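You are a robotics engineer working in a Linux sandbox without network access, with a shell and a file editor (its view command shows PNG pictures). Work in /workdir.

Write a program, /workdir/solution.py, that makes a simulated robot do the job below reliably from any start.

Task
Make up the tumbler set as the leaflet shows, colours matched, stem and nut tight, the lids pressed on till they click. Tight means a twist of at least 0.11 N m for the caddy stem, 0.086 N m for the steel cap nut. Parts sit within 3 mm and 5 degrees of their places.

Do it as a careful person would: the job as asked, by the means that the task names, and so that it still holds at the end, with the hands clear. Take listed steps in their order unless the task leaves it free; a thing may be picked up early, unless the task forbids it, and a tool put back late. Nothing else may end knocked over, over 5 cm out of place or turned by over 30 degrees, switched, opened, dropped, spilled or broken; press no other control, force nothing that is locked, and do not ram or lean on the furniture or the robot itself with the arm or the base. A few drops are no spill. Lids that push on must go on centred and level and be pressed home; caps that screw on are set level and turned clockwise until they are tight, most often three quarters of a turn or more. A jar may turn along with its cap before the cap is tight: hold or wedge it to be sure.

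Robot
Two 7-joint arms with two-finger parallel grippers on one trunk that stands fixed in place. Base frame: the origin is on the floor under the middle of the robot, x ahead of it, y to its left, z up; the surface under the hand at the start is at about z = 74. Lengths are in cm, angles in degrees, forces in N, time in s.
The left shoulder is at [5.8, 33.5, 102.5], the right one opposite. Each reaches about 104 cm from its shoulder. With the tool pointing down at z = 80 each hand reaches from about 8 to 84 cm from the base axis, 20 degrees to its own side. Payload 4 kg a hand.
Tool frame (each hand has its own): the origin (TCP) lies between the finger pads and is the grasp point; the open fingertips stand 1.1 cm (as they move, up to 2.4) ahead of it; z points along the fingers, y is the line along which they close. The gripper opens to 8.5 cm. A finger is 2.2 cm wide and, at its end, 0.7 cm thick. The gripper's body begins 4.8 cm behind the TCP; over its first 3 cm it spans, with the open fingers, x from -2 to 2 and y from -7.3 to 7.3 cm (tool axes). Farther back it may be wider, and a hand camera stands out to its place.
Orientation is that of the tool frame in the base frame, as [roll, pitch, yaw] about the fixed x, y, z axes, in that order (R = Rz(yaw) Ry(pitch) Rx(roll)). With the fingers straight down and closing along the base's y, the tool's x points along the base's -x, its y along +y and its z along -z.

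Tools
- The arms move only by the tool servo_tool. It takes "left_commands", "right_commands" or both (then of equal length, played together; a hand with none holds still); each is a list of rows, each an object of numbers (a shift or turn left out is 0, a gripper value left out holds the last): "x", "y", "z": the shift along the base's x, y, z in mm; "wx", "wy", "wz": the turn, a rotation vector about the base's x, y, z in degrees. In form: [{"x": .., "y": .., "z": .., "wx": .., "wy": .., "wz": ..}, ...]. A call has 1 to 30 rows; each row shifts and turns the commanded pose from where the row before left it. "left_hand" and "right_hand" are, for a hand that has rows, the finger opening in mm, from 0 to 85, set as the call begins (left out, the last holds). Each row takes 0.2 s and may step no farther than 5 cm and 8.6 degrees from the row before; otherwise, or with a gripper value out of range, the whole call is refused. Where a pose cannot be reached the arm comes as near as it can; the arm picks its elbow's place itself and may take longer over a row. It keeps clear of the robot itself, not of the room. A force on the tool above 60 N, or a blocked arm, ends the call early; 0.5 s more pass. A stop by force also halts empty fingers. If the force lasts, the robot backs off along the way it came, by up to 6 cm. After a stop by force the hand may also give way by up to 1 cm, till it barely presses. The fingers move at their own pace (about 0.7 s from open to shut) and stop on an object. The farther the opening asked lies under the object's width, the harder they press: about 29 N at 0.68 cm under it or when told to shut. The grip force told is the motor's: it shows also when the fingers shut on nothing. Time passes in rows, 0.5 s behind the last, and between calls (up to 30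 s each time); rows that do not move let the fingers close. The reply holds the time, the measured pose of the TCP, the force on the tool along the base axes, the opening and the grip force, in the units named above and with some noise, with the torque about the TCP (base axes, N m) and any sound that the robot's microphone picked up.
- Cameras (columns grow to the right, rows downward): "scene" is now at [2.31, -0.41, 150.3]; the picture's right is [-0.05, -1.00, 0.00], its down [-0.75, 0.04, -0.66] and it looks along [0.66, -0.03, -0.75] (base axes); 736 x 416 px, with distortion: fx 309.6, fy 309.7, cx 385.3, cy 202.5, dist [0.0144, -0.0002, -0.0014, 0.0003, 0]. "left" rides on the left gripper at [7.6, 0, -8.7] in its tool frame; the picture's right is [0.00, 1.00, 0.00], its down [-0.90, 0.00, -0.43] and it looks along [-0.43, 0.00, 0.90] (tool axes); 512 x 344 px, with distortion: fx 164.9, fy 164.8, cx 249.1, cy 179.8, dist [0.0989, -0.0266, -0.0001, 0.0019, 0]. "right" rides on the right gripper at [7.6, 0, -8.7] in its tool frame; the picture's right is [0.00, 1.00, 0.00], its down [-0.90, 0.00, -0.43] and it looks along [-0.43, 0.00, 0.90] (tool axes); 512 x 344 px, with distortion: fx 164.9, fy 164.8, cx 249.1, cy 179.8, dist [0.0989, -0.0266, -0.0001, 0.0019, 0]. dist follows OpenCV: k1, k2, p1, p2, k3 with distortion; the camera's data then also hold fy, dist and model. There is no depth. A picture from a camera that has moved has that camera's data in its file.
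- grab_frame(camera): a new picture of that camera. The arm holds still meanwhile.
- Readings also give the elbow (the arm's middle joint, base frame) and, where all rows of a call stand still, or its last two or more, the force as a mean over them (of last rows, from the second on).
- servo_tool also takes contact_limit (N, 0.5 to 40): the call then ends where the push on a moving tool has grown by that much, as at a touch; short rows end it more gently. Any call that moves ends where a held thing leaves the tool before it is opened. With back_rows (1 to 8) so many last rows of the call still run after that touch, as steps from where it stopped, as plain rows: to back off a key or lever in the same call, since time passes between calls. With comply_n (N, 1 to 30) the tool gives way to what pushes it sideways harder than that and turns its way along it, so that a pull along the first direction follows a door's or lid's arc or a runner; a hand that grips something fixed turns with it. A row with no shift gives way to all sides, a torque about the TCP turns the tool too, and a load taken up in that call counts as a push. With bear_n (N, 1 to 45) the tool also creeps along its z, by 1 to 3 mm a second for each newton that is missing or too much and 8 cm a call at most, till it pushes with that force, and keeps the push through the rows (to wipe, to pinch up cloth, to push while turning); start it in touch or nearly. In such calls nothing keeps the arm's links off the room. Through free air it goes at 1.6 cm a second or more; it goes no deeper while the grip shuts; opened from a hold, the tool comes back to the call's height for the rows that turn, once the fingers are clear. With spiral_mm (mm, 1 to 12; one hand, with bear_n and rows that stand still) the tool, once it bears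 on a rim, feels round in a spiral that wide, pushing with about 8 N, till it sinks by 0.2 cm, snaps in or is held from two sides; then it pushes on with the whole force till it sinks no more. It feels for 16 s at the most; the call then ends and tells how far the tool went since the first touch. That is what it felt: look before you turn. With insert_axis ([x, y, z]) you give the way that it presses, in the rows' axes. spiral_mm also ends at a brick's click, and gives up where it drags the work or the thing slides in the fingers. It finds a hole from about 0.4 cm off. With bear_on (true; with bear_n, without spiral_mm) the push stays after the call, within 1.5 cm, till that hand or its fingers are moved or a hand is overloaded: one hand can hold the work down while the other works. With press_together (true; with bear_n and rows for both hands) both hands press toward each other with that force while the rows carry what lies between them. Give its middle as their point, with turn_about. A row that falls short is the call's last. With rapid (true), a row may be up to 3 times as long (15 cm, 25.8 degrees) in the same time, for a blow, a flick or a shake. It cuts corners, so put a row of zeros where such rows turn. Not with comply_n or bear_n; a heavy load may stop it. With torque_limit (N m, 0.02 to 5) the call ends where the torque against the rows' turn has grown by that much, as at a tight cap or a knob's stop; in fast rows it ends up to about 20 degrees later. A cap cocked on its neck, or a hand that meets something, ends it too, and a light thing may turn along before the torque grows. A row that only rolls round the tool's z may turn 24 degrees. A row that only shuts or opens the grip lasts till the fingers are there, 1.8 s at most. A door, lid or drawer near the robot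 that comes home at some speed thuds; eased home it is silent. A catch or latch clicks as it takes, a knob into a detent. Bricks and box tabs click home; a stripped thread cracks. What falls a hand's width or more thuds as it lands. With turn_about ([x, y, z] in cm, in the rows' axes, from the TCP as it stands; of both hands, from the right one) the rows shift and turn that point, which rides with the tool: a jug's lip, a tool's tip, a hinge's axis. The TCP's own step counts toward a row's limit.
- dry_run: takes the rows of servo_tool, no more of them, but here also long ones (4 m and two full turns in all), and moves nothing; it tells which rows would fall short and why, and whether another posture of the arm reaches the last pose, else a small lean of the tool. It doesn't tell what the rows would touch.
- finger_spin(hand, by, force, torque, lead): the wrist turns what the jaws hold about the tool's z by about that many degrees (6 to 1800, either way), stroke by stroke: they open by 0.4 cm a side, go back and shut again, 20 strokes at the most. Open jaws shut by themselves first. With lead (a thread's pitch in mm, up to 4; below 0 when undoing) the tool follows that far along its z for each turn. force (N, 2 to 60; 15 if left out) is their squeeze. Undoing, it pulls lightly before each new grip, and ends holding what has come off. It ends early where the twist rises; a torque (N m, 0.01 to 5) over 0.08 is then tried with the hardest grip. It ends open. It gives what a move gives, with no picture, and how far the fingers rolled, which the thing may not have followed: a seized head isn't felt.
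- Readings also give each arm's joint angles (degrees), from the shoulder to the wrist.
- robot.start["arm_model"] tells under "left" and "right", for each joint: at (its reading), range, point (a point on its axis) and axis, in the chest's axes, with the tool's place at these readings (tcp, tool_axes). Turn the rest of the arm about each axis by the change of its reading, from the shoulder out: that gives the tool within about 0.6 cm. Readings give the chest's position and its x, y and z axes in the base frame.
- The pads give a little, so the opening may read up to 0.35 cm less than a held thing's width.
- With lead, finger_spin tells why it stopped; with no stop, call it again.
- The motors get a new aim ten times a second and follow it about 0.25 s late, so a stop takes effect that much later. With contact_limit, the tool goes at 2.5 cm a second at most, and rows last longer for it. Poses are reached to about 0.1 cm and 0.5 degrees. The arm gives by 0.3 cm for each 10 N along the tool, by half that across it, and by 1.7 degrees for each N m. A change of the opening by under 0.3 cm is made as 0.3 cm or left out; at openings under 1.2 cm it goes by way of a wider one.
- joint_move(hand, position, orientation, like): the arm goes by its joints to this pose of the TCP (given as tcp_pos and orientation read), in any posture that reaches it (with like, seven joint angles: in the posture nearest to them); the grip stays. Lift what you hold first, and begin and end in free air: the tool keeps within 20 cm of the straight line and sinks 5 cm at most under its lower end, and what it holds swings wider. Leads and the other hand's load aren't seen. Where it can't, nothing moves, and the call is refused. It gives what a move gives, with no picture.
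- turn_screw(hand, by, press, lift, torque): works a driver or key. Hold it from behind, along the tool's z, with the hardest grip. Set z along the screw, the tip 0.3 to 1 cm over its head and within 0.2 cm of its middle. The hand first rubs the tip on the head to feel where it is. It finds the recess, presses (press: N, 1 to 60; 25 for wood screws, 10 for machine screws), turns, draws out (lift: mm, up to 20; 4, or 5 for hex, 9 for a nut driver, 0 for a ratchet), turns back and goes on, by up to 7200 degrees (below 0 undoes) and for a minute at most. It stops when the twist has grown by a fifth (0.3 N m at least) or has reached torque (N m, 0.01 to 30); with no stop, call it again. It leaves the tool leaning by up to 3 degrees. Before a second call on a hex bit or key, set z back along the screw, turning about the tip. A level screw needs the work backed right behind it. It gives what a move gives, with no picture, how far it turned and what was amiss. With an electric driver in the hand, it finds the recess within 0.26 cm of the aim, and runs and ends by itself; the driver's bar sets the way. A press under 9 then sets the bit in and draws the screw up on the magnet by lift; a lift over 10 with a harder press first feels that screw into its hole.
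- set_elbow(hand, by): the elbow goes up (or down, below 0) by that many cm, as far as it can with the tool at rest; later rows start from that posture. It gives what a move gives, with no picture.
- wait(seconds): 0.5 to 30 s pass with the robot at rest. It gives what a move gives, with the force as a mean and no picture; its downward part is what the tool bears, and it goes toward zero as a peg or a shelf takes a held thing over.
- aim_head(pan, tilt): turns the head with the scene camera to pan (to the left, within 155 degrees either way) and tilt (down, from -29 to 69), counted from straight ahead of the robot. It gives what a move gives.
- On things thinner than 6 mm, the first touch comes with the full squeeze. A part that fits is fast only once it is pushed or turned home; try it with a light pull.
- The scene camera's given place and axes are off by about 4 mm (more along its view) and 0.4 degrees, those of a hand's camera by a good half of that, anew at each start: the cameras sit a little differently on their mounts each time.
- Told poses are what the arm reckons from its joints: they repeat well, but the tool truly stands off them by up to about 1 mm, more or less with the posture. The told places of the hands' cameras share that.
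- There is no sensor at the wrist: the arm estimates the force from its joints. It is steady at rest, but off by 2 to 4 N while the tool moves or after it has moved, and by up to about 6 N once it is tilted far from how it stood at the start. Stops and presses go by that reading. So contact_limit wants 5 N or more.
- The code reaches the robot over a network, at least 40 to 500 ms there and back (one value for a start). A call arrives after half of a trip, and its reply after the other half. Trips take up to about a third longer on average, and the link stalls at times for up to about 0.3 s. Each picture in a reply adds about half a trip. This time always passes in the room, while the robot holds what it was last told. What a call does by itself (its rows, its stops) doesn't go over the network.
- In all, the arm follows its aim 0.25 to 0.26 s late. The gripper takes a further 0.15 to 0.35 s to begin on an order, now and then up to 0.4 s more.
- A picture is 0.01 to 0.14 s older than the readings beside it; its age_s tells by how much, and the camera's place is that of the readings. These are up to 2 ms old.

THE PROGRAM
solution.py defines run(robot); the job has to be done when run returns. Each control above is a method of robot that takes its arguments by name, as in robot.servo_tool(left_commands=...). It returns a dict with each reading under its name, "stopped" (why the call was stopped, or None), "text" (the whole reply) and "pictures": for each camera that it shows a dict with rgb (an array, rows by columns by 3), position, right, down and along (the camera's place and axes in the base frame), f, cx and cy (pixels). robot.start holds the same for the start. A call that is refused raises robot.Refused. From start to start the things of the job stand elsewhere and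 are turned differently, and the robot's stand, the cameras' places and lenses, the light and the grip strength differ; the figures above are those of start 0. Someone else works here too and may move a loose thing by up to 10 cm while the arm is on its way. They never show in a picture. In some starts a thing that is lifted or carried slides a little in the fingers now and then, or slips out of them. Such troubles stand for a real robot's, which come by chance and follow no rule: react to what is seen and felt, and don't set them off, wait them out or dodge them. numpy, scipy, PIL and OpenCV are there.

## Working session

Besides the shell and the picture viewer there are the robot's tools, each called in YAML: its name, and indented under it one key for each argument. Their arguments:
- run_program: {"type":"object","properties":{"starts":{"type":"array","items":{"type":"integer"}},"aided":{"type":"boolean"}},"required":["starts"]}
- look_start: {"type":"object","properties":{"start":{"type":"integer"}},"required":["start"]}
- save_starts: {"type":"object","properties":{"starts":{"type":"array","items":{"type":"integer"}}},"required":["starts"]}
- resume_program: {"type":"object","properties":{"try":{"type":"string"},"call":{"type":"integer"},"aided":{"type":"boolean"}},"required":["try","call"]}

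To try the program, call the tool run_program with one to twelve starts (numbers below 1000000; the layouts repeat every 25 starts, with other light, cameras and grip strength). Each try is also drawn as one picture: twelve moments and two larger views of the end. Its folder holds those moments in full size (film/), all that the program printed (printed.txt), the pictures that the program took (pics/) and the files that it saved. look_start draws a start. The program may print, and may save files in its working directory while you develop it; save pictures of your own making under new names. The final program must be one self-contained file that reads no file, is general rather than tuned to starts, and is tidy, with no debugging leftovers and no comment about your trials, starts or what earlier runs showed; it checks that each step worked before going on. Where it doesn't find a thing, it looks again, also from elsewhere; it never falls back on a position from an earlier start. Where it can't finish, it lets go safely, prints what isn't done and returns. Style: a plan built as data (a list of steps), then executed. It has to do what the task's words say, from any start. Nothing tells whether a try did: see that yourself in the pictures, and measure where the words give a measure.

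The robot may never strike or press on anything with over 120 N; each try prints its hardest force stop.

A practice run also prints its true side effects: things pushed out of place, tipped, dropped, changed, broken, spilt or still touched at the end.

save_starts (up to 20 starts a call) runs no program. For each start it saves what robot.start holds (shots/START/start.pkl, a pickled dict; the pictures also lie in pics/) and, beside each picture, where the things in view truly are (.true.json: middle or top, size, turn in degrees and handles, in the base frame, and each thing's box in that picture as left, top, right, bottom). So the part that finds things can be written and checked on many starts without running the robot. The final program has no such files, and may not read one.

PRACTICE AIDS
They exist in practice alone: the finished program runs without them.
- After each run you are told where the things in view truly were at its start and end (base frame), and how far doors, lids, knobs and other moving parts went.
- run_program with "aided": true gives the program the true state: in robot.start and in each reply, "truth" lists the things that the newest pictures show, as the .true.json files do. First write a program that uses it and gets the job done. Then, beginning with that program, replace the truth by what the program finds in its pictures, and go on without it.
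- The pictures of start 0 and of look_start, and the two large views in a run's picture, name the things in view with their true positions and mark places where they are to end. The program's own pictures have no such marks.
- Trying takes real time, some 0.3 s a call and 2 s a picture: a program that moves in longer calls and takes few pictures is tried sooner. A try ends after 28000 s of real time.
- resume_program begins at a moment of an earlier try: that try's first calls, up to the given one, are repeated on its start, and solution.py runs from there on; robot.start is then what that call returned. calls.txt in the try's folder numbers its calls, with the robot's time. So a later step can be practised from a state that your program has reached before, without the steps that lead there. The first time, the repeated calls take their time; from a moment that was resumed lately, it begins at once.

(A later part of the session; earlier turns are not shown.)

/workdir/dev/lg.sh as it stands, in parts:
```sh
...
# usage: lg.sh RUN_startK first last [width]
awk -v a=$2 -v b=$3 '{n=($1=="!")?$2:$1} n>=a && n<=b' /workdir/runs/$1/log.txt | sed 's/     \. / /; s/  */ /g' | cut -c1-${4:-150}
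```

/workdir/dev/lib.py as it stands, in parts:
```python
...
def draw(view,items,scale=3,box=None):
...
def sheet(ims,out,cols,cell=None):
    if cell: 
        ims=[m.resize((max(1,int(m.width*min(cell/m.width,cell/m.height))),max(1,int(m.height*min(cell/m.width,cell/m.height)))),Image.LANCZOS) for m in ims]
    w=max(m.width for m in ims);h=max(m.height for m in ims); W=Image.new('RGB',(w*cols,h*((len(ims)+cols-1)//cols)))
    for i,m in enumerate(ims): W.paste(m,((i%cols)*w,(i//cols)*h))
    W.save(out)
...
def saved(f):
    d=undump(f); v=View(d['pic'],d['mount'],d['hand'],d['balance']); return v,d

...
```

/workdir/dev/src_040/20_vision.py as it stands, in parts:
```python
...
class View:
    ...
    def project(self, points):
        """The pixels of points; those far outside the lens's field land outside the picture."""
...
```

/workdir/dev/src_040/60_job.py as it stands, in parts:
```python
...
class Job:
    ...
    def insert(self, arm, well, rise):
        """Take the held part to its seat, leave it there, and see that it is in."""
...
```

run_program:
  starts: [0,1,2,3,5,6,7,8,9,10,13,14]

```text
start 0: the program ran to its end; ended at 260 s after 142 calls; force stops 0; side effects: tb nut on the floor; picture: runs/041_start0/film.png
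truly, at the start (base frame, cm): tumbler caddy middle [67.6, 5.0, 75.6], turned -90.0 degrees; teal silicone boot middle [63.1, 39.1, 75.9], turned -176.0 degrees; teal tumbler middle [68.4, 30.5, 79.3], turned -90.0 degrees; steel straw middle [75.7, -10.1, 81.7], turned -91.0 degrees; orange silicone boot middle [54.1, 40.9, 75.9], turned -92.0 degrees; orange tumbler middle [83.3, 30.9, 78.7], turned 76.0 degrees; steel straw middle [75.5, -15.3, 81.7], turned -91.0 degrees; green silicone boot middle [60.9, 27.5, 75.9], turned -90.0 degrees; green tumbler middle [69.7, 41.8, 79.3], turned 96.0 degrees; steel straw middle [75.4, -20.5, 81.7], turned -91.0 degrees; purple silicone boot middle [53.4, 27.5, 75.9], turned -90.0 degrees; purple tumbler middle [75.7, 34.3, 79.3], turned 117.0 degrees; steel straw middle [75.3, -25.7, 81.7], turned -91.0 degrees; round caddy grip middle [60.5, -21.1, 75.5], turned 66.0 degrees; teal tumbler lid middle [54.0, -30.5, 75.4], turned 95.0 degrees; orange tumbler lid middle [66.1, -10.3, 75.4], turned 28.0 degrees
truly, at the end (base frame, cm): tumbler caddy middle [58.1, 5.0, 75.6], turned -90.0 degrees; teal silicone boot middle [63.1, 39.1, 75.9], turned -176.0 degrees; teal tumbler middle [68.4, 30.5, 79.3], turned -90.0 degrees; steel straw middle [75.7, -10.1, 81.7], turned -91.0 degrees; orange silicone boot middle [54.1, 40.9, 75.9], turned -92.0 degrees; orange tumbler middle [83.3, 30.9, 78.7], turned 76.0 degrees; steel straw middle [75.5, -15.3, 81.7], turned -91.0 degrees; green silicone boot middle [60.9, 27.5, 75.9], turned -90.0 degrees; green tumbler middle [69.7, 41.8, 79.3], turned 96.0 degrees; steel straw middle [75.4, -20.5, 81.7], turned -91.0 degrees; purple silicone boot middle [53.4, 27.5, 75.9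], turned -90.0 degrees; purple tumbler middle [75.7, 34.3, 79.3], turned 117.0 degrees; steel straw middle [75.3, -25.7, 81.7], turned -91.0 degrees; round caddy grip middle [60.5, -21.1, 75.5], turned 66.0 degrees; teal tumbler lid middle [54.0, -30.5, 75.4], turned 95.0 degrees; orange tumbler lid middle [66.1, -10.3, 75.4], turned 28.0 degrees

start 1: the program ran to its end; ended at 218 s after 112 calls; force stops 0; side effects: none; picture: runs/041_start1/film.png
truly, at the start (base frame, cm): tumbler caddy middle [66.6, -0.9, 75.6], turned -91.0 degrees; teal silicone boot middle [52.3, 40.3, 75.9], turned -84.0 degrees; teal tumbler middle [68.4, 25.5, 79.3], turned -90.0 degrees; steel straw middle [75.9, -15.4, 81.7], turned -91.0 degrees; orange silicone boot middle [55.6, 29.7, 75.9], turned 47.0 degrees; orange tumbler middle [76.1, 25.5, 79.3], turned -90.0 degrees; steel straw middle [75.8, -20.6, 81.7], turned -91.0 degrees; green silicone boot middle [60.9, 22.5, 75.9], turned -90.0 degrees; green tumbler middle [74.3, 34.8, 79.3], turned -170.0 degrees; steel straw middle [75.7, -25.8, 81.7], turned -91.0 degrees; purple silicone boot middle [54.5, 17.7, 75.9], turned 5.0 degrees; purple tumbler middle [60.1, 40.4, 79.3], turned 49.0 degrees; steel straw middle [75.5, -31.0, 81.7], turned -91.0 degrees; round caddy grip middle [53.6, -31.6, 75.5], turned 102.0 degrees; teal tumbler lid middle [62.6, -46.1, 74.8], turned 1.0 degrees; orange tumbler lid middle [70.7, -14.8, 75.4], turned -101.0 degrees
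truly, at the end (base frame, cm): tumbler caddy middle [58.0, -0.9, 75.6], turned -91.0 degrees; teal silicone boot middle [52.3, 40.3, 75.9], turned -84.0 degrees; teal tumbler middle [68.4, 25.5, 79.3], turned -90.0 degrees; steel straw middle [75.9, -15.4, 81.7], turned -91.0 degrees; orange silicone boot middle [55.6, 29.7, 75.9], turned 47.0 degrees; orange tumbler middle [76.1, 25.5, 79.3], turned -90.0 degrees; steel straw middle [75.8, -20.6, 81.7], turned -91.0 degrees; green silicone boot middle [60.9, 22.5, 75.9], turned -90.0 degrees; green tumbler middle [74.3, 34.8, 79.3], turned -170.0 degrees; purple silicone boot middle [54.5, 17.7, 75.9], turned 5.0 degrees; purple tumbler middle [60.1, 40.4, 79.3], turned 49.0 degrees; steel straw middle [75.5, -31.0, 81.7], turned -91.0 degrees; round caddy grip middle [53.6, -31.6, 75.5], turned 102.0 degrees; teal tumbler lid middle [62.6, -46.1, 74.8], turned 1.0 degrees; orange tumbler lid middle [70.7, -14.8, 75.4], turned -101.0 degrees; green tumbler lid middle [52.8, -16.2, 75.4], turned -2.0 degrees

start 2: the program ran to its end; ended at 296 s after 145 calls; force stops 0; side effects: none; picture: runs/041_start2/film.png
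truly, at the start (base frame, cm): tumbler caddy middle [67.6, -5.0, 75.6], turned -90.0 degrees; teal silicone boot middle [60.9, 28.5, 75.9], turned -90.0 degrees; teal tumbler middle [68.4, 20.5, 79.3], turned -90.0 degrees; steel straw middle [73.5, -21.4, 81.7], turned -92.0 degrees; orange silicone boot middle [53.4, 28.5, 75.9], turned -90.0 degrees; orange tumbler middle [76.1, 20.5, 79.3], turned -90.0 degrees; steel straw middle [73.3, -26.6, 81.7], turned -92.0 degrees; green silicone boot middle [60.9, 17.5, 75.9], turned -90.0 degrees; green tumbler middle [52.8, 20.1, 79.3], turned 9.0 degrees; steel straw middle [73.1, -31.7, 81.7], turned -92.0 degrees; purple silicone boot middle [52.8, 12.6, 75.9], turned 91.0 degrees; purple tumbler middle [76.0, 34.6, 79.3], turned -159.0 degrees; steel straw middle [72.9, -36.9, 81.7], turned -92.0 degrees; round caddy grip middle [61.1, -36.0, 75.5], turned -128.0 degrees; teal tumbler lid middle [53.6, -34.1, 75.4], turned -13.0 degrees; orange tumbler lid middle [66.2, -21.6, 75.4], turned -107.0 degrees
truly, at the end (base frame, cm): tumbler caddy middle [58.0, -5.0, 75.6], turned -90.0 degrees; teal silicone boot middle [60.9, 28.5, 75.9], turned -90.0 degrees; teal tumbler middle [68.4, 20.5, 79.3], turned -90.0 degrees; steel straw middle [73.5, -21.4, 81.7], turned -92.0 degrees; orange silicone boot middle [53.4, 28.5, 75.9], turned -90.0 degrees; orange tumbler middle [76.1, 20.5, 79.3], turned -90.0 degrees; steel straw middle [73.3, -26.6, 81.7], turned -92.0 degrees; green silicone boot middle [60.9, 17.5, 75.9], turned -90.0 degrees; green tumbler middle [52.8, 20.1, 79.3], turned 9.0 degrees; steel straw middle [73.1, -31.7, 81.7], turned -92.0 degrees; purple silicone boot middle [52.8, 12.6,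 75.9], turned 91.0 degrees; purple tumbler middle [76.0, 34.6, 79.3], turned -159.0 degrees; steel straw middle [72.9, -36.9, 81.7], turned -92.0 degrees; round caddy grip middle [61.1, -36.0, 75.5], turned -128.0 degrees; teal tumbler lid middle [53.6, -34.1, 75.4], turned -13.0 degrees; orange tumbler lid middle [66.2, -21.6, 75.4], turned -107.0 degrees

start 3: the program ran to its end; ended at 244 s after 123 calls; force stops 0; side effects: none; picture: runs/041_start3/film.png
truly, at the start (base frame, cm): tumbler caddy middle [67.1, -0.7, 75.6], turned -87.0 degrees; teal silicone boot middle [69.9, 32.3, 75.9], turned -175.0 degrees; teal tumbler middle [68.4, 25.5, 79.3], turned -90.0 degrees; steel straw middle [76.0, -17.1, 81.7], turned -94.0 degrees; orange silicone boot middle [53.4, 33.5, 75.9], turned -90.0 degrees; orange tumbler middle [76.1, 25.5, 79.3], turned -90.0 degrees; steel straw middle [75.6, -22.2, 81.7], turned -94.0 degrees; green silicone boot middle [60.9, 22.5, 75.9], turned -90.0 degrees; green tumbler middle [58.6, 40.8, 79.3], turned 34.0 degrees; steel straw middle [75.3, -27.4, 81.7], turned -94.0 degrees; purple silicone boot middle [54.4, 26.0, 75.9], turned -98.0 degrees; purple tumbler middle [76.9, 35.3, 79.3], turned -47.0 degrees; steel straw middle [74.9, -32.6, 81.7], turned -94.0 degrees; round caddy grip middle [70.6, -20.5, 75.5], turned 131.0 degrees; teal tumbler lid middle [69.2, -31.0, 75.4], turned -155.0 degrees; orange tumbler lid middle [61.7, -15.0, 75.4], turned -22.0 degrees
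truly, at the end (base frame, cm): tumbler caddy middle [58.1, -0.8, 75.6], turned -87.0 degrees; teal silicone boot middle [69.9, 32.3, 75.9], turned -175.0 degrees; teal tumbler middle [68.4, 25.5, 79.3], turned -90.0 degrees; steel straw middle [76.0, -17.1, 81.7], turned -94.0 degrees; orange silicone boot middle [53.4, 33.5, 75.9], turned -90.0 degrees; orange tumbler middle [76.1, 25.5, 79.3], turned -90.0 degrees; steel straw middle [75.6, -22.2, 81.7], turned -94.0 degrees; green silicone boot middle [60.9, 22.5, 75.9], turned -90.0 degrees; green tumbler middle [58.6, 40.8, 79.3], turned 34.0 degrees; steel straw middle [75.3, -27.4, 81.7], turned -94.0 degrees; purple silicone boot middle [54.4, 26.0, 75.9], turned -98.0 degrees; purple tumbler middle [76.9, 35.3, 79.3], turned -47.0 degrees; steel straw middle [74.9, -32.6, 81.7], turned -94.0 degrees; round caddy grip middle [70.6, -20.5, 75.5], turned 131.0 degrees; teal tumbler lid middle [69.2, -31.0, 75.4], turned -155.0 degrees; orange tumbler lid middle [61.7, -15.0, 75.4], turned -22.0 degrees

start 5: the program ran to its end; ended at 220 s after 113 calls; force stops 0; side effects: none; picture: runs/041_start5/film.png
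truly, at the start (base frame, cm): tumbler caddy middle [66.3, -1.7, 75.6], turned -95.0 degrees; teal silicone boot middle [60.9, 33.5, 75.9], turned -90.0 degrees; teal tumbler middle [68.4, 25.5, 79.3], turned -90.0 degrees; steel straw middle [75.1, -18.0, 81.7], turned -90.0 degrees; orange silicone boot middle [54.9, 40.3, 75.9], turned -77.0 degrees; orange tumbler middle [76.1, 25.5, 79.3], turned -90.0 degrees; steel straw middle [75.1, -23.2, 81.7], turned -90.0 degrees; green silicone boot middle [60.9, 22.5, 75.9], turned -90.0 degrees; green tumbler middle [69.0, 38.5, 79.3], turned -167.0 degrees; steel straw middle [75.1, -28.4, 81.7], turned -90.0 degrees; purple silicone boot middle [52.7, 17.8, 75.9], turned 105.0 degrees; purple tumbler middle [76.1, 36.5, 79.3], turned -90.0 degrees; steel straw middle [75.1, -33.6, 81.7], turned -90.0 degrees; round caddy grip middle [66.1, -46.2, 74.9], turned 120.0 degrees; teal tumbler lid middle [69.1, -20.8, 75.4], turned -58.0 degrees; orange tumbler lid middle [62.1, -19.5, 75.4], turned -90.0 degrees
truly, at the end (base frame, cm): tumbler caddy middle [58.0, -1.8, 75.6], turned -95.0 degrees; teal silicone boot middle [60.9, 33.5, 75.9], turned -90.0 degrees; teal tumbler middle [68.4, 25.5, 79.3], turned -90.0 degrees; steel straw middle [75.1, -18.0, 81.7], turned -90.0 degrees; orange silicone boot middle [54.9, 40.3, 75.9], turned -77.0 degrees; orange tumbler middle [76.1, 25.5, 79.3], turned -90.0 degrees; steel straw middle [75.1, -23.2, 81.7], turned -90.0 degrees; green silicone boot middle [60.9, 22.5, 75.9], turned -90.0 degrees; green tumbler middle [69.0, 38.5, 79.3], turned -167.0 degrees; steel straw middle [75.1, -28.4, 81.7], turned -90.0 degrees; purple silicone boot middle [52.7, 17.8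, 75.9], turned 105.0 degrees; purple tumbler middle [76.1, 36.5, 79.3], turned -90.0 degrees; steel straw middle [75.1, -33.6, 81.7], turned -90.0 degrees; round caddy grip middle [66.1, -46.2, 74.9], turned 120.0 degrees; teal tumbler lid middle [69.1, -20.8, 75.4], turned -58.0 degrees; orange tumbler lid middle [62.1, -19.5, 75.4], turned -90.0 degrees

start 6: the program ran to its end; ended at 197 s after 114 calls; force stops 0; side effects: none; picture: runs/041_start6/film.png
truly, at the start (base frame, cm): tumbler caddy middle [66.1, -2.2, 75.6], turned -96.0 degrees; teal silicone boot middle [54.8, 39.7, 75.9], turned 55.0 degrees; teal tumbler middle [68.4, 25.5, 79.3], turned -90.0 degrees; steel straw middle [75.0, -19.5, 81.7], turned -89.0 degrees; orange silicone boot middle [53.4, 33.5, 75.9], turned -90.0 degrees; orange tumbler middle [74.8, 25.7, 79.3], turned -7.0 degrees; steel straw middle [75.1, -24.7, 81.7], turned -89.0 degrees; green silicone boot middle [60.9, 22.5, 75.9], turned -90.0 degrees; green tumbler middle [68.4, 36.5, 79.3], turned -90.0 degrees; steel straw middle [75.2, -29.9, 81.7], turned -89.0 degrees; purple silicone boot middle [53.4, 22.5, 75.9], turned -90.0 degrees; purple tumbler middle [76.1, 36.5, 79.3], turned -90.0 degrees; steel straw middle [75.3, -35.1, 81.7], turned -89.0 degrees; round caddy grip middle [62.8, -39.2, 75.5], turned -89.0 degrees; teal tumbler lid middle [69.3, -26.1, 75.4], turned -71.0 degrees; orange tumbler lid middle [68.5, -18.5, 75.4], turned 88.0 degrees
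truly, at the end (base frame, cm): tumbler caddy middle [58.0, -2.2, 75.6], turned -96.0 degrees; teal silicone boot middle [54.8, 39.7, 75.9], turned 55.0 degrees; teal tumbler middle [68.4, 25.5, 79.3], turned -90.0 degrees; steel straw middle [75.0, -19.5, 81.7], turned -89.0 degrees; orange silicone boot middle [53.4, 33.5, 75.9], turned -90.0 degrees; orange tumbler middle [74.8, 25.7, 79.3], turned -7.0 degrees; steel straw middle [75.1, -24.7, 81.7], turned -89.0 degrees; green silicone boot middle [60.9, 22.5, 75.9], turned -90.0 degrees; green tumbler middle [68.4, 36.5, 79.3], turned -90.0 degrees; steel straw middle [75.2, -29.9, 81.7], turned -89.0 degrees; purple silicone boot middle [53.4, 22.5, 75.9], turned -90.0 degrees; purple tumbler middle [76.1, 36.5, 79.3], turned -90.0 degrees; steel straw middle [75.3, -35.1, 81.7], turned -89.0 degrees; round caddy grip middle [62.8, -39.2, 75.5], turned -89.0 degrees; teal tumbler lid middle [69.3, -26.1, 75.4], turned -71.0 degrees; orange tumbler lid middle [68.5, -18.5, 75.4], turned 88.0 degrees

start 7: the program ran to its end; ended at 248 s after 134 calls; force stops 0; side effects: none; picture: runs/041_start7/film.png
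truly, at the start (base frame, cm): tumbler caddy middle [65.2, -11.9, 75.6], turned -92.0 degrees; teal silicone boot middle [60.6, 27.2, 75.9], turned -98.0 degrees; teal tumbler middle [68.4, 15.5, 79.3], turned -90.0 degrees; steel straw middle [76.4, -26.8, 81.7], turned -91.0 degrees; orange silicone boot middle [53.1, 27.1, 75.9], turned 90.0 degrees; orange tumbler middle [76.1, 15.5, 79.3], turned -90.0 degrees; steel straw middle [76.3, -32.0, 81.7], turned -91.0 degrees; green silicone boot middle [60.9, 12.5, 75.9], turned -90.0 degrees; green tumbler middle [58.6, 19.7, 79.3], turned -88.0 degrees; steel straw middle [76.2, -37.2, 81.7], turned -91.0 degrees; purple silicone boot middle [53.4, 12.5, 75.9], turned -90.0 degrees; purple tumbler middle [76.0, 25.1, 79.3], turned 134.0 degrees; steel straw middle [76.1, -42.4, 81.7], turned -91.0 degrees; round caddy grip middle [67.1, -55.7, 74.9], turned 163.0 degrees; teal tumbler lid middle [66.2, -39.8, 75.4], turned -48.0 degrees; orange tumbler lid middle [65.5, -28.2, 75.4], turned 40.0 degrees
truly, at the end (base frame, cm): tumbler caddy middle [58.0, -11.9, 75.6], turned -92.0 degrees; teal silicone boot middle [60.6, 27.2, 75.9], turned -98.0 degrees; teal tumbler middle [68.4, 15.5, 79.3], turned -90.0 degrees; orange silicone boot middle [53.1, 27.1, 75.9], turned 90.0 degrees; orange tumbler middle [76.1, 15.5, 79.3], turned -90.0 degrees; green silicone boot middle [60.9, 12.5, 75.9], turned -90.0 degrees; green tumbler middle [58.6, 19.7, 79.3], turned -88.0 degrees; steel straw middle [76.2, -37.2, 81.7], turned -91.0 degrees; purple silicone boot middle [53.4, 12.5, 75.9], turned -90.0 degrees; purple tumbler middle [76.0, 25.1, 79.3], turned 134.0 degrees; steel straw middle [76.1, -42.4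, 81.7], turned -91.0 degrees; round caddy grip middle [67.1, -55.7, 74.9], turned 163.0 degrees; teal tumbler lid middle [66.2, -39.8, 75.4], turned -48.0 degrees; orange tumbler lid middle [65.5, -28.2, 75.4], turned 40.0 degrees; green tumbler lid middle [55.4, -27.9, 75.4], turned -91.0 degrees; purple tumbler lid middle [54.6, -37.7, 75.4], turned -155.0 degrees

start 8: the program ran to its end; ended at 214 s after 117 calls; force stops 0; side effects: none; picture: runs/041_start8/film.png
truly, at the start (base frame, cm): tumbler caddy middle [64.1, -6.8, 75.6], turned -103.0 degrees; teal silicone boot middle [60.8, 33.7, 75.9], turned -54.0 degrees; teal tumbler middle [68.4, 20.5, 79.3], turned -90.0 degrees; steel straw middle [75.1, -23.0, 81.7], turned -90.0 degrees; orange silicone boot middle [55.8, 24.5, 75.9], turned -157.0 degrees; orange tumbler middle [82.2, 20.6, 78.7], turned 140.0 degrees; steel straw middle [75.1, -28.2, 81.7], turned -90.0 degrees; green silicone boot middle [60.9, 17.5, 75.9], turned -90.0 degrees; green tumbler middle [68.8, 33.3, 79.3], turned -94.0 degrees; steel straw middle [75.1, -33.4, 81.7], turned -90.0 degrees; purple silicone boot middle [53.4, 17.5, 75.9], turned -90.0 degrees; purple tumbler middle [76.1, 31.5, 79.3], turned -90.0 degrees; steel straw middle [75.1, -38.6, 81.7], turned -90.0 degrees; round caddy grip middle [61.1, -33.4, 75.5], turned 11.0 degrees; teal tumbler lid middle [68.2, -33.5, 75.4], turned -17.0 degrees; orange tumbler lid middle [71.0, -24.7, 75.4], turned 89.0 degrees
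truly, at the end (base frame, cm): tumbler caddy middle [58.0, -6.8, 75.6], turned -103.0 degrees; teal silicone boot middle [60.8, 33.7, 75.9], turned -54.0 degrees; teal tumbler middle [68.4, 20.5, 79.3], turned -90.0 degrees; steel straw middle [75.1, -23.0, 81.7], turned -90.0 degrees; orange silicone boot middle [55.8, 24.5, 75.9], turned -157.0 degrees; steel straw middle [75.1, -28.2, 81.7], turned -90.0 degrees; green silicone boot middle [60.9, 17.5, 75.9], turned -90.0 degrees; green tumbler middle [68.8, 33.3, 79.3], turned -94.0 degrees; steel straw middle [75.1, -33.4, 81.7], turned -90.0 degrees; purple silicone boot middle [53.4, 17.5, 75.9], turned -90.0 degrees; purple tumbler middle [76.1, 31.5, 79.3], turned -90.0 degrees; steel straw middle [75.1, -38.6, 81.7], turned -90.0 degrees; round caddy grip middle [61.1, -33.4, 75.5], turned 11.0 degrees; teal tumbler lid middle [68.2, -33.5, 75.4], turned -17.0 degrees; orange tumbler lid middle [71.0, -24.7, 75.4], turned 89.0 degrees; green tumbler lid middle [57.0, -24.1, 75.4], turned -28.0 degrees

start 9: the program crashed; ended at 164 s after 91 calls; force stops 0; side effects: none; picture: runs/041_start9/film.png
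truly, at the start (base frame, cm): tumbler caddy middle [67.0, -1.5, 75.6], turned -88.0 degrees; teal silicone boot middle [60.4, 29.7, 75.9], turned -115.0 degrees; teal tumbler middle [70.4, 25.6, 79.3], turned 83.0 degrees; steel straw middle [74.1, -17.7, 81.7], turned -90.0 degrees; orange silicone boot middle [53.8, 39.6, 75.9], turned -144.0 degrees; orange tumbler middle [76.1, 25.5, 79.3], turned -90.0 degrees; steel straw middle [74.1, -22.9, 81.7], turned -90.0 degrees; green silicone boot middle [60.9, 22.5, 75.9], turned -90.0 degrees; green tumbler middle [66.0, 39.0, 79.3], turned 51.0 degrees; steel straw middle [74.1, -28.1, 81.7], turned -90.0 degrees; purple silicone boot middle [53.6, 18.9, 75.9], turned 41.0 degrees; purple tumbler middle [76.1, 36.5, 79.3], turned -90.0 degrees; steel straw middle [74.0, -33.3, 81.7], turned -90.0 degrees; round caddy grip middle [70.4, -46.0, 74.9], turned 16.0 degrees; teal tumbler lid middle [53.5, -44.9, 75.0], turned 145.0 degrees; orange tumbler lid middle [66.2, -17.8, 75.4], turned 92.0 degrees
truly, at the end (base frame, cm): tumbler caddy middle [57.9, -1.5, 75.6], turned -88.0 degrees; teal silicone boot middle [60.4, 29.7, 75.9], turned -115.0 degrees; teal tumbler middle [70.4, 25.6, 79.3], turned 83.0 degrees; steel straw middle [74.1, -17.7, 81.7], turned -90.0 degrees; orange silicone boot middle [53.8, 39.6, 75.9], turned -144.0 degrees; orange tumbler middle [76.1, 25.5, 79.3], turned -90.0 degrees; steel straw middle [74.1, -22.9, 81.7], turned -90.0 degrees; green silicone boot middle [60.9, 22.5, 75.9], turned -90.0 degrees; green tumbler middle [66.0, 39.0, 79.3], turned 51.0 degrees; steel straw middle [74.1, -28.1, 81.7], turned -90.0 degrees; purple silicone boot middle [53.6, 18.9, 75.9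], turned 41.0 degrees; purple tumbler middle [76.1, 36.5, 79.3], turned -90.0 degrees; steel straw middle [74.0, -33.3, 81.7], turned -90.0 degrees; round caddy grip middle [70.4, -46.0, 74.9], turned 16.0 degrees; teal tumbler lid middle [53.5, -44.9, 75.0], turned 145.0 degrees; orange tumbler lid middle [66.2, -17.8, 75.4], turned 92.0 degrees
Traceback (most recent call last):
  File "solution.py", line 2485, in run
    drop(job, 'nut', None, rnd.choice(['flat', 'flat', 'side', 'caddy', 'caddy', 'rim']), rnd)
    ~~~~^^^^^^^^^^^^^^^^^^^^^^^^^^^^^^^^^^^^^^^^^^^^^^^^^^^^^^^^^^^^^^^^^^^^^^^^^^^^^^^^^^^^^^
  File "solution.py", line 2465, in drop
    job.go(arm, stances); break
    ~~~~~~^^^^^^^^^^^^^^
  File "solution.py", line 1603, in go
    arm.sweep(corners)
    ~~~~~~~~~^^^^^^^^^
  File "solution.py", line 1136, in sweep
    stopped = self.play(stances[:count])["stopped"]
              ~~~~~~~~~^^^^^^^^^^^^^^^^^
  File "solution.py", line 1123, in play
    reply = self.servo(rows, **options)
  File "solution.py", line 1109, in servo
    raise Trouble(f"the {part.name} slipped out of the fingers")
<run_path>.Trouble: the nut slipped out of the fingers

start 10: the program ran to its end; ended at 201 s after 113 calls; force stops 0; side effects: none; picture: runs/041_start10/film.png
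truly, at the start (base frame, cm): tumbler caddy middle [66.1, -1.1, 75.6], turned -93.0 degrees; teal silicone boot middle [61.3, 40.4, 75.9], turned -36.0 degrees; teal tumbler middle [68.4, 25.5, 79.3], turned -90.0 degrees; steel straw middle [75.1, -18.0, 81.7], turned -90.0 degrees; orange silicone boot middle [52.1, 33.6, 75.9], turned -19.0 degrees; orange tumbler middle [83.5, 25.7, 78.7], turned -106.0 degrees; steel straw middle [75.1, -23.2, 81.7], turned -90.0 degrees; green silicone boot middle [60.9, 22.5, 75.9], turned -90.0 degrees; green tumbler middle [59.7, 31.9, 79.3], turned -167.0 degrees; steel straw middle [75.1, -28.4, 81.7], turned -90.0 degrees; purple silicone boot middle [53.4, 22.5, 75.9], turned -90.0 degrees; purple tumbler middle [69.5, 40.0, 79.3], turned -56.0 degrees; steel straw middle [75.1, -33.6, 81.7], turned -90.0 degrees; round caddy grip middle [58.3, -26.2, 75.5], turned -177.0 degrees; teal tumbler lid middle [68.8, -19.9, 75.4], turned -34.0 degrees; orange tumbler lid middle [61.2, -19.5, 75.4], turned 114.0 degrees
truly, at the end (base frame, cm): tumbler caddy middle [58.0, -1.1, 75.6], turned -93.0 degrees; teal silicone boot middle [61.3, 40.4, 75.9], turned -36.0 degrees; teal tumbler middle [68.4, 25.5, 79.3], turned -90.0 degrees; steel straw middle [75.1, -18.0, 81.7], turned -90.0 degrees; orange silicone boot middle [52.1, 33.6, 75.9], turned -19.0 degrees; orange tumbler middle [83.5, 25.7, 78.7], turned -106.0 degrees; steel straw middle [75.1, -23.2, 81.7], turned -90.0 degrees; green silicone boot middle [60.9, 22.5, 75.9], turned -90.0 degrees; green tumbler middle [59.7, 31.9, 79.3], turned -167.0 degrees; steel straw middle [75.1, -28.4, 81.7], turned -90.0 degrees; purple silicone boot middle [53.4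, 22.5, 75.9], turned -90.0 degrees; purple tumbler middle [69.5, 40.0, 79.3], turned -56.0 degrees; steel straw middle [75.1, -33.6, 81.7], turned -90.0 degrees; round caddy grip middle [58.3, -35.2, 75.5], turned -174.0 degrees; teal tumbler lid middle [68.8, -19.9, 75.4], turned -34.0 degrees; orange tumbler lid middle [61.2, -19.5, 75.4], turned 114.0 degrees

start 13: the program ran to its end; ended at 207 s after 114 calls; force stops 0; side effects: none; picture: runs/041_start13/film.png
truly, at the start (base frame, cm): tumbler caddy middle [67.6, 0.0, 75.6], turned -90.0 degrees; teal silicone boot middle [60.9, 33.5, 75.9], turned -90.0 degrees; teal tumbler middle [68.4, 25.5, 79.3], turned -90.0 degrees; steel straw middle [76.2, -16.8, 81.7], turned -96.0 degrees; orange silicone boot middle [52.4, 32.2, 75.9], turned -85.0 degrees; orange tumbler middle [76.1, 25.5, 79.3], turned -90.0 degrees; steel straw middle [75.7, -22.0, 81.7], turned -96.0 degrees; green silicone boot middle [60.9, 22.5, 75.9], turned -90.0 degrees; green tumbler middle [68.4, 36.5, 79.3], turned -90.0 degrees; steel straw middle [75.2, -27.2, 81.7], turned -96.0 degrees; purple silicone boot middle [53.4, 22.5, 75.9], turned -90.0 degrees; purple tumbler middle [74.9, 38.2, 79.3], turned -52.0 degrees; steel straw middle [74.7, -32.3, 81.7], turned -96.0 degrees; round caddy grip middle [60.6, -30.8, 75.5], turned -43.0 degrees; teal tumbler lid middle [69.3, -23.7, 75.4], turned 143.0 degrees; orange tumbler lid middle [68.8, -15.2, 75.4], turned 135.0 degrees
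truly, at the end (base frame, cm): tumbler caddy middle [57.9, 0.1, 75.6], turned -90.0 degrees; teal silicone boot middle [60.9, 33.5, 75.9], turned -90.0 degrees; teal tumbler middle [68.4, 25.5, 79.3], turned -90.0 degrees; steel straw middle [76.2, -16.8, 81.7], turned -96.0 degrees; orange silicone boot middle [52.4, 32.2, 75.9], turned -85.0 degrees; orange tumbler middle [76.1, 25.5, 79.3], turned -90.0 degrees; steel straw middle [75.7, -22.0, 81.7], turned -96.0 degrees; green silicone boot middle [60.9, 22.5, 75.9], turned -90.0 degrees; green tumbler middle [68.4, 36.5, 79.3], turned -90.0 degrees; steel straw middle [75.2, -27.2, 81.7], turned -96.0 degrees; purple silicone boot middle [53.4, 22.5, 75.9], turned -90.0 degrees; purple tumbler middle [74.9, 38.2, 79.3], turned -52.0 degrees; steel straw middle [74.7, -32.3, 81.7], turned -96.0 degrees; round caddy grip middle [60.6, -30.8, 75.5], turned -43.0 degrees; teal tumbler lid middle [69.3, -23.7, 75.4], turned 143.0 degrees; orange tumbler lid middle [68.8, -15.2, 75.4], turned 135.0 degrees

start 14: the program ran to its end; ended at 372 s after 181 calls; force stops 0; side effects: none; picture: runs/041_start14/film.png
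truly, at the start (base frame, cm): tumbler caddy middle [67.6, -10.0, 75.6], turned -90.0 degrees; teal silicone boot middle [60.9, 23.5, 75.9], turned -90.0 degrees; teal tumbler middle [68.4, 15.5, 79.3], turned -90.0 degrees; steel straw middle [74.9, -28.6, 81.7], turned -94.0 degrees; orange silicone boot middle [53.1, 28.7, 75.9], turned -118.0 degrees; orange tumbler middle [83.5, 15.4, 78.7], turned 101.0 degrees; steel straw middle [74.6, -33.8, 81.7], turned -94.0 degrees; green silicone boot middle [60.9, 12.5, 75.9], turned -90.0 degrees; green tumbler middle [67.1, 26.3, 79.3], turned -79.0 degrees; steel straw middle [74.2, -38.9, 81.7], turned -94.0 degrees; purple silicone boot middle [53.9, 11.7, 75.9], turned 112.0 degrees; purple tumbler middle [76.1, 26.5, 79.3], turned -90.0 degrees; steel straw middle [73.9, -44.1, 81.7], turned -94.0 degrees; round caddy grip middle [67.0, -49.3, 75.5], turned 7.0 degrees; teal tumbler lid middle [64.2, -41.1, 75.4], turned -86.0 degrees; orange tumbler lid middle [61.8, -29.2, 75.4], turned -94.0 degrees
truly, at the end (base frame, cm): tumbler caddy middle [58.0, -9.6, 75.6], turned -89.0 degrees; teal silicone boot middle [60.9, 23.5, 75.9], turned -90.0 degrees; teal tumbler middle [68.4, 15.5, 79.3], turned -90.0 degrees; steel straw middle [74.9, -28.6, 81.7], turned -94.0 degrees; orange silicone boot middle [53.1, 28.7, 75.9], turned -118.0 degrees; orange tumbler middle [83.5, 15.4, 78.7], turned 101.0 degrees; steel straw middle [74.6, -33.8, 81.7], turned -94.0 degrees; green silicone boot middle [60.9, 12.5, 75.9], turned -90.0 degrees; green tumbler middle [67.1, 26.3, 79.3], turned -79.0 degrees; steel straw middle [74.2, -38.9, 81.7], turned -94.0 degrees; purple silicone boot middle [53.9, 11.7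, 75.9], turned 112.0 degrees; purple tumbler middle [76.1, 26.5, 79.3], turned -90.0 degrees; steel straw middle [73.9, -44.1, 81.7], turned -94.0 degrees; round caddy grip middle [67.0, -49.3, 75.5], turned 7.0 degrees; teal tumbler lid middle [64.2, -41.1, 75.4], turned -86.0 degrees; orange tumbler lid middle [61.8, -29.2, 75.4], turned -94.0 degrees
44 find the kit and draw the caddy near: the caddy's rings are not where they were seen
```

```bash
cd /workdir; for s in 0 1 2 3 5 6 7 8 10 13 14; do echo == $s; grep -E "DROP|SPOT" runs/041_start$s/log.txt | sed 's/array//g; s/  */ /g' | cut -c1-170; done
cat > /tmp/n2.py <<'E'
import sys,re; sys.path.insert(0,'/workdir/dev')
from lib import *
import lib; lib.KINDS+=('Band',)
def nutviews(s):
    out=[]
    for l in open(f'/workdir/runs/041_start{s}/log.txt'):
        m=re.match(r'! (\d+) \d+ NUTVIEW \w+ \[(.*?)\] \[(.*?)\]',l)
        if m: v,d=saved(f'/workdir/runs/041_start{s}/v{int(m[1]):03d}.pkl'); out.append((v,d,np.array(m[2].split(),float),np.array(m[3].split(),float)))
    return out
if __name__=='__main__':
    ims=[]
    for s in map(int,sys.argv[1:]):
        vs=nutviews(s)
        for k in range(8):
            if k>=len(vs): ims.append(Image.new('RGB',(10,10))); continue
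            v,d,p,st=vs[k]; c=v.project(p); rr=24
            im=draw(v,[],4,(c[0]-rr,c[1]-rr,c[0]+rr,c[1]+rr)); ImageDraw.Draw(im).text((3,3),f'{s}: az{st[3]:.0f} l{st[4]:.0f}',fill=(255,255,0)); ims.append(im)
    sheet(ims,'/tmp/a.png',8,cell=180)
E
export OMP_NUM_THREADS=1; python /tmp/n2.py 1 2 3 5 6 7 8 10 13 14
```

```text
== 0
! 95 166 DROP nut caddy [50.74 -1.54 89.36] 6 12.3
! 100 175 SPOT None [([76.8 , -8. , 75.25]), ([ 76.8 , -30.8 , 75.25])]
! 104 184 SPOT None [([58. , 4.4 , 75.25])]
! 108 191 SPOT None [([ 55.6 , -13.6 , 75.25]), ([ 76.4 , -17.6 , 75.25]), ([ 76.4 , -12. , 75.25])]
! 110 195 SPOT None [([51.6 , -8.8 , 75.25]), ([ 45.2 , -20.4 , 75.25]), ([ 45.2 , -25.2 , 75.25])]
== 1
! 73 140 DROP nut flat [ 62.53 -17.88 85.87] 4 10.4
! 82 159 SPOT [ 62.8 -18.8 74.6] [([ 62.8 , -19.6 , 75.25]), ([ 74.4 , -13.6 , 75.25]), ([ 64. , -61.2 , 75.25])]
== 2
! 98 195 DROP nut caddy [ 63.74 -11.82 90.19] 4 13.2
! 105 210 SPOT None [([62.8 , -8.8 , 75.25]), ([ 64. , -18.8 , 75.25]), ([ 75.2 , -19.6 , 75.25])]
! 109 219 SPOT None [([ 62.8 , -10. , 75.25]), ([58. , -5.6 , 75.25])]
! 113 228 SPOT None [([62.8 , -8. , 75.25]), ([ 74. , -23.2 , 75.25]), ([ 60.4 , -23.2 , 75.25])]
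! 115 232 SPOT None [([ 45.2 , -18.4 , 75.25]), ([ 62. , -15.2 , 75.25]), ([ 63.2 , -19.2 , 75.25])]
== 3
! 73 138 DROP nut flat [54.9 -7.17 81.53] 1 5.5
! 81 155 SPOT None [([53.6 , -5.6 , 75.25]), ([ 60.8 , -10.4 , 75.25]), ([ 77.6 , -15.2 , 75.25])]
! 85 164 SPOT None [([58.4 , -1.6 , 75.25])]
! 89 172 SPOT None [([ 56.4 , -19.6 , 75.25]), ([ 76.4 , -18.8 , 75.25]), ([58. , 0. , 75.25])]
! 91 176 SPOT None [([ 61.6 , -10.8 , 75.25]), ([ 45.6 , -33.6 , 75.25]), ([54.8 , -6. , 75.25])]
== 5
! 74 138 DROP nut rim [59.71 13.74 81.95] 2 7.1
! 82 156 SPOT [60. 8. 74.] [([81.2 , 8.4 , 75.25]), ([77.2 , 44.4 , 75.25]), ([60. , 8. , 75.25])]
== 6
! 76 130 DROP nut flat [ 54.28 -33.68 87.17] 3 11.6
! 82 140 SPOT [ 53.6 -34. 74.6] [([ 54. , -34.8 , 75.25]), ([ 61.2 , -64. , 75.25]), ([ 52. , -61.2 , 75.25])]
== 7
! 88 161 DROP nut rim [55.73 3.17 81.13] 4 6.2
! 96 178 SPOT None [([58.8 , -1.6 , 75.25]), ([80.8 , 24. , 75.25])]
! 99 182 SPOT None [([58.8 , -0.8 , 75.25]), ([ 58. , -12.8 , 75.25])]
! 103 190 SPOT [ 55.6 -23.2 74.6] [([58.8 , -1.6 , 75.25])]
== 8
! 76 133 DROP nut flat [63.43 3.15 85.72] 2 10.9
! 85 151 SPOT [56.8 15.2 74.6] [([56.8 , 14.8 , 75.25]), ([80.8 , 32. , 75.25]), ([76. , 39.2 , 75.25])]
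== 10
! 74 124 DROP nut caddy [57.87 4.56 91.46] 7 14.3
! 81 139 SPOT [58. 10. 74.] [([58. , 9.2 , 75.25]), ([63.2 , 20. , 75.25]), ([80.8 , 34.8 , 75.25])]
== 13
! 72 125 DROP nut rim [58.34 13.27 85.86] 2 11.0
! 81 143 SPOT [58.4 13.2 74. ] [([58.4 , 12.8 , 75.25]), ([81.2 , 22.4 , 75.25]), ([76.4 , 33.6 , 75.25])]
== 14
! 132 269 DROP nut flat [ 64.39 -13.67 84.45] 8 8.3
! 139 282 SPOT None [([ 61.6 , -14.8 , 75.25]), ([63.2 , 10. , 75.25]), ([ 76. , -37.6 , 75.25])]
! 143 291 SPOT None [([ 58. , -10.4 , 75.25])]
! 148 302 SPOT None [([ 62. , -14. , 75.25]), ([ 76. , -30.8 , 75.25]), ([ 75.6 , -36. , 75.25])]
! 150 306 SPOT None [([ 58.8 , -26. , 75.25]), ([ 51.2 , -25.6 , 75.25]), ([ 45.6 , -32.8 , 75.25])]
```

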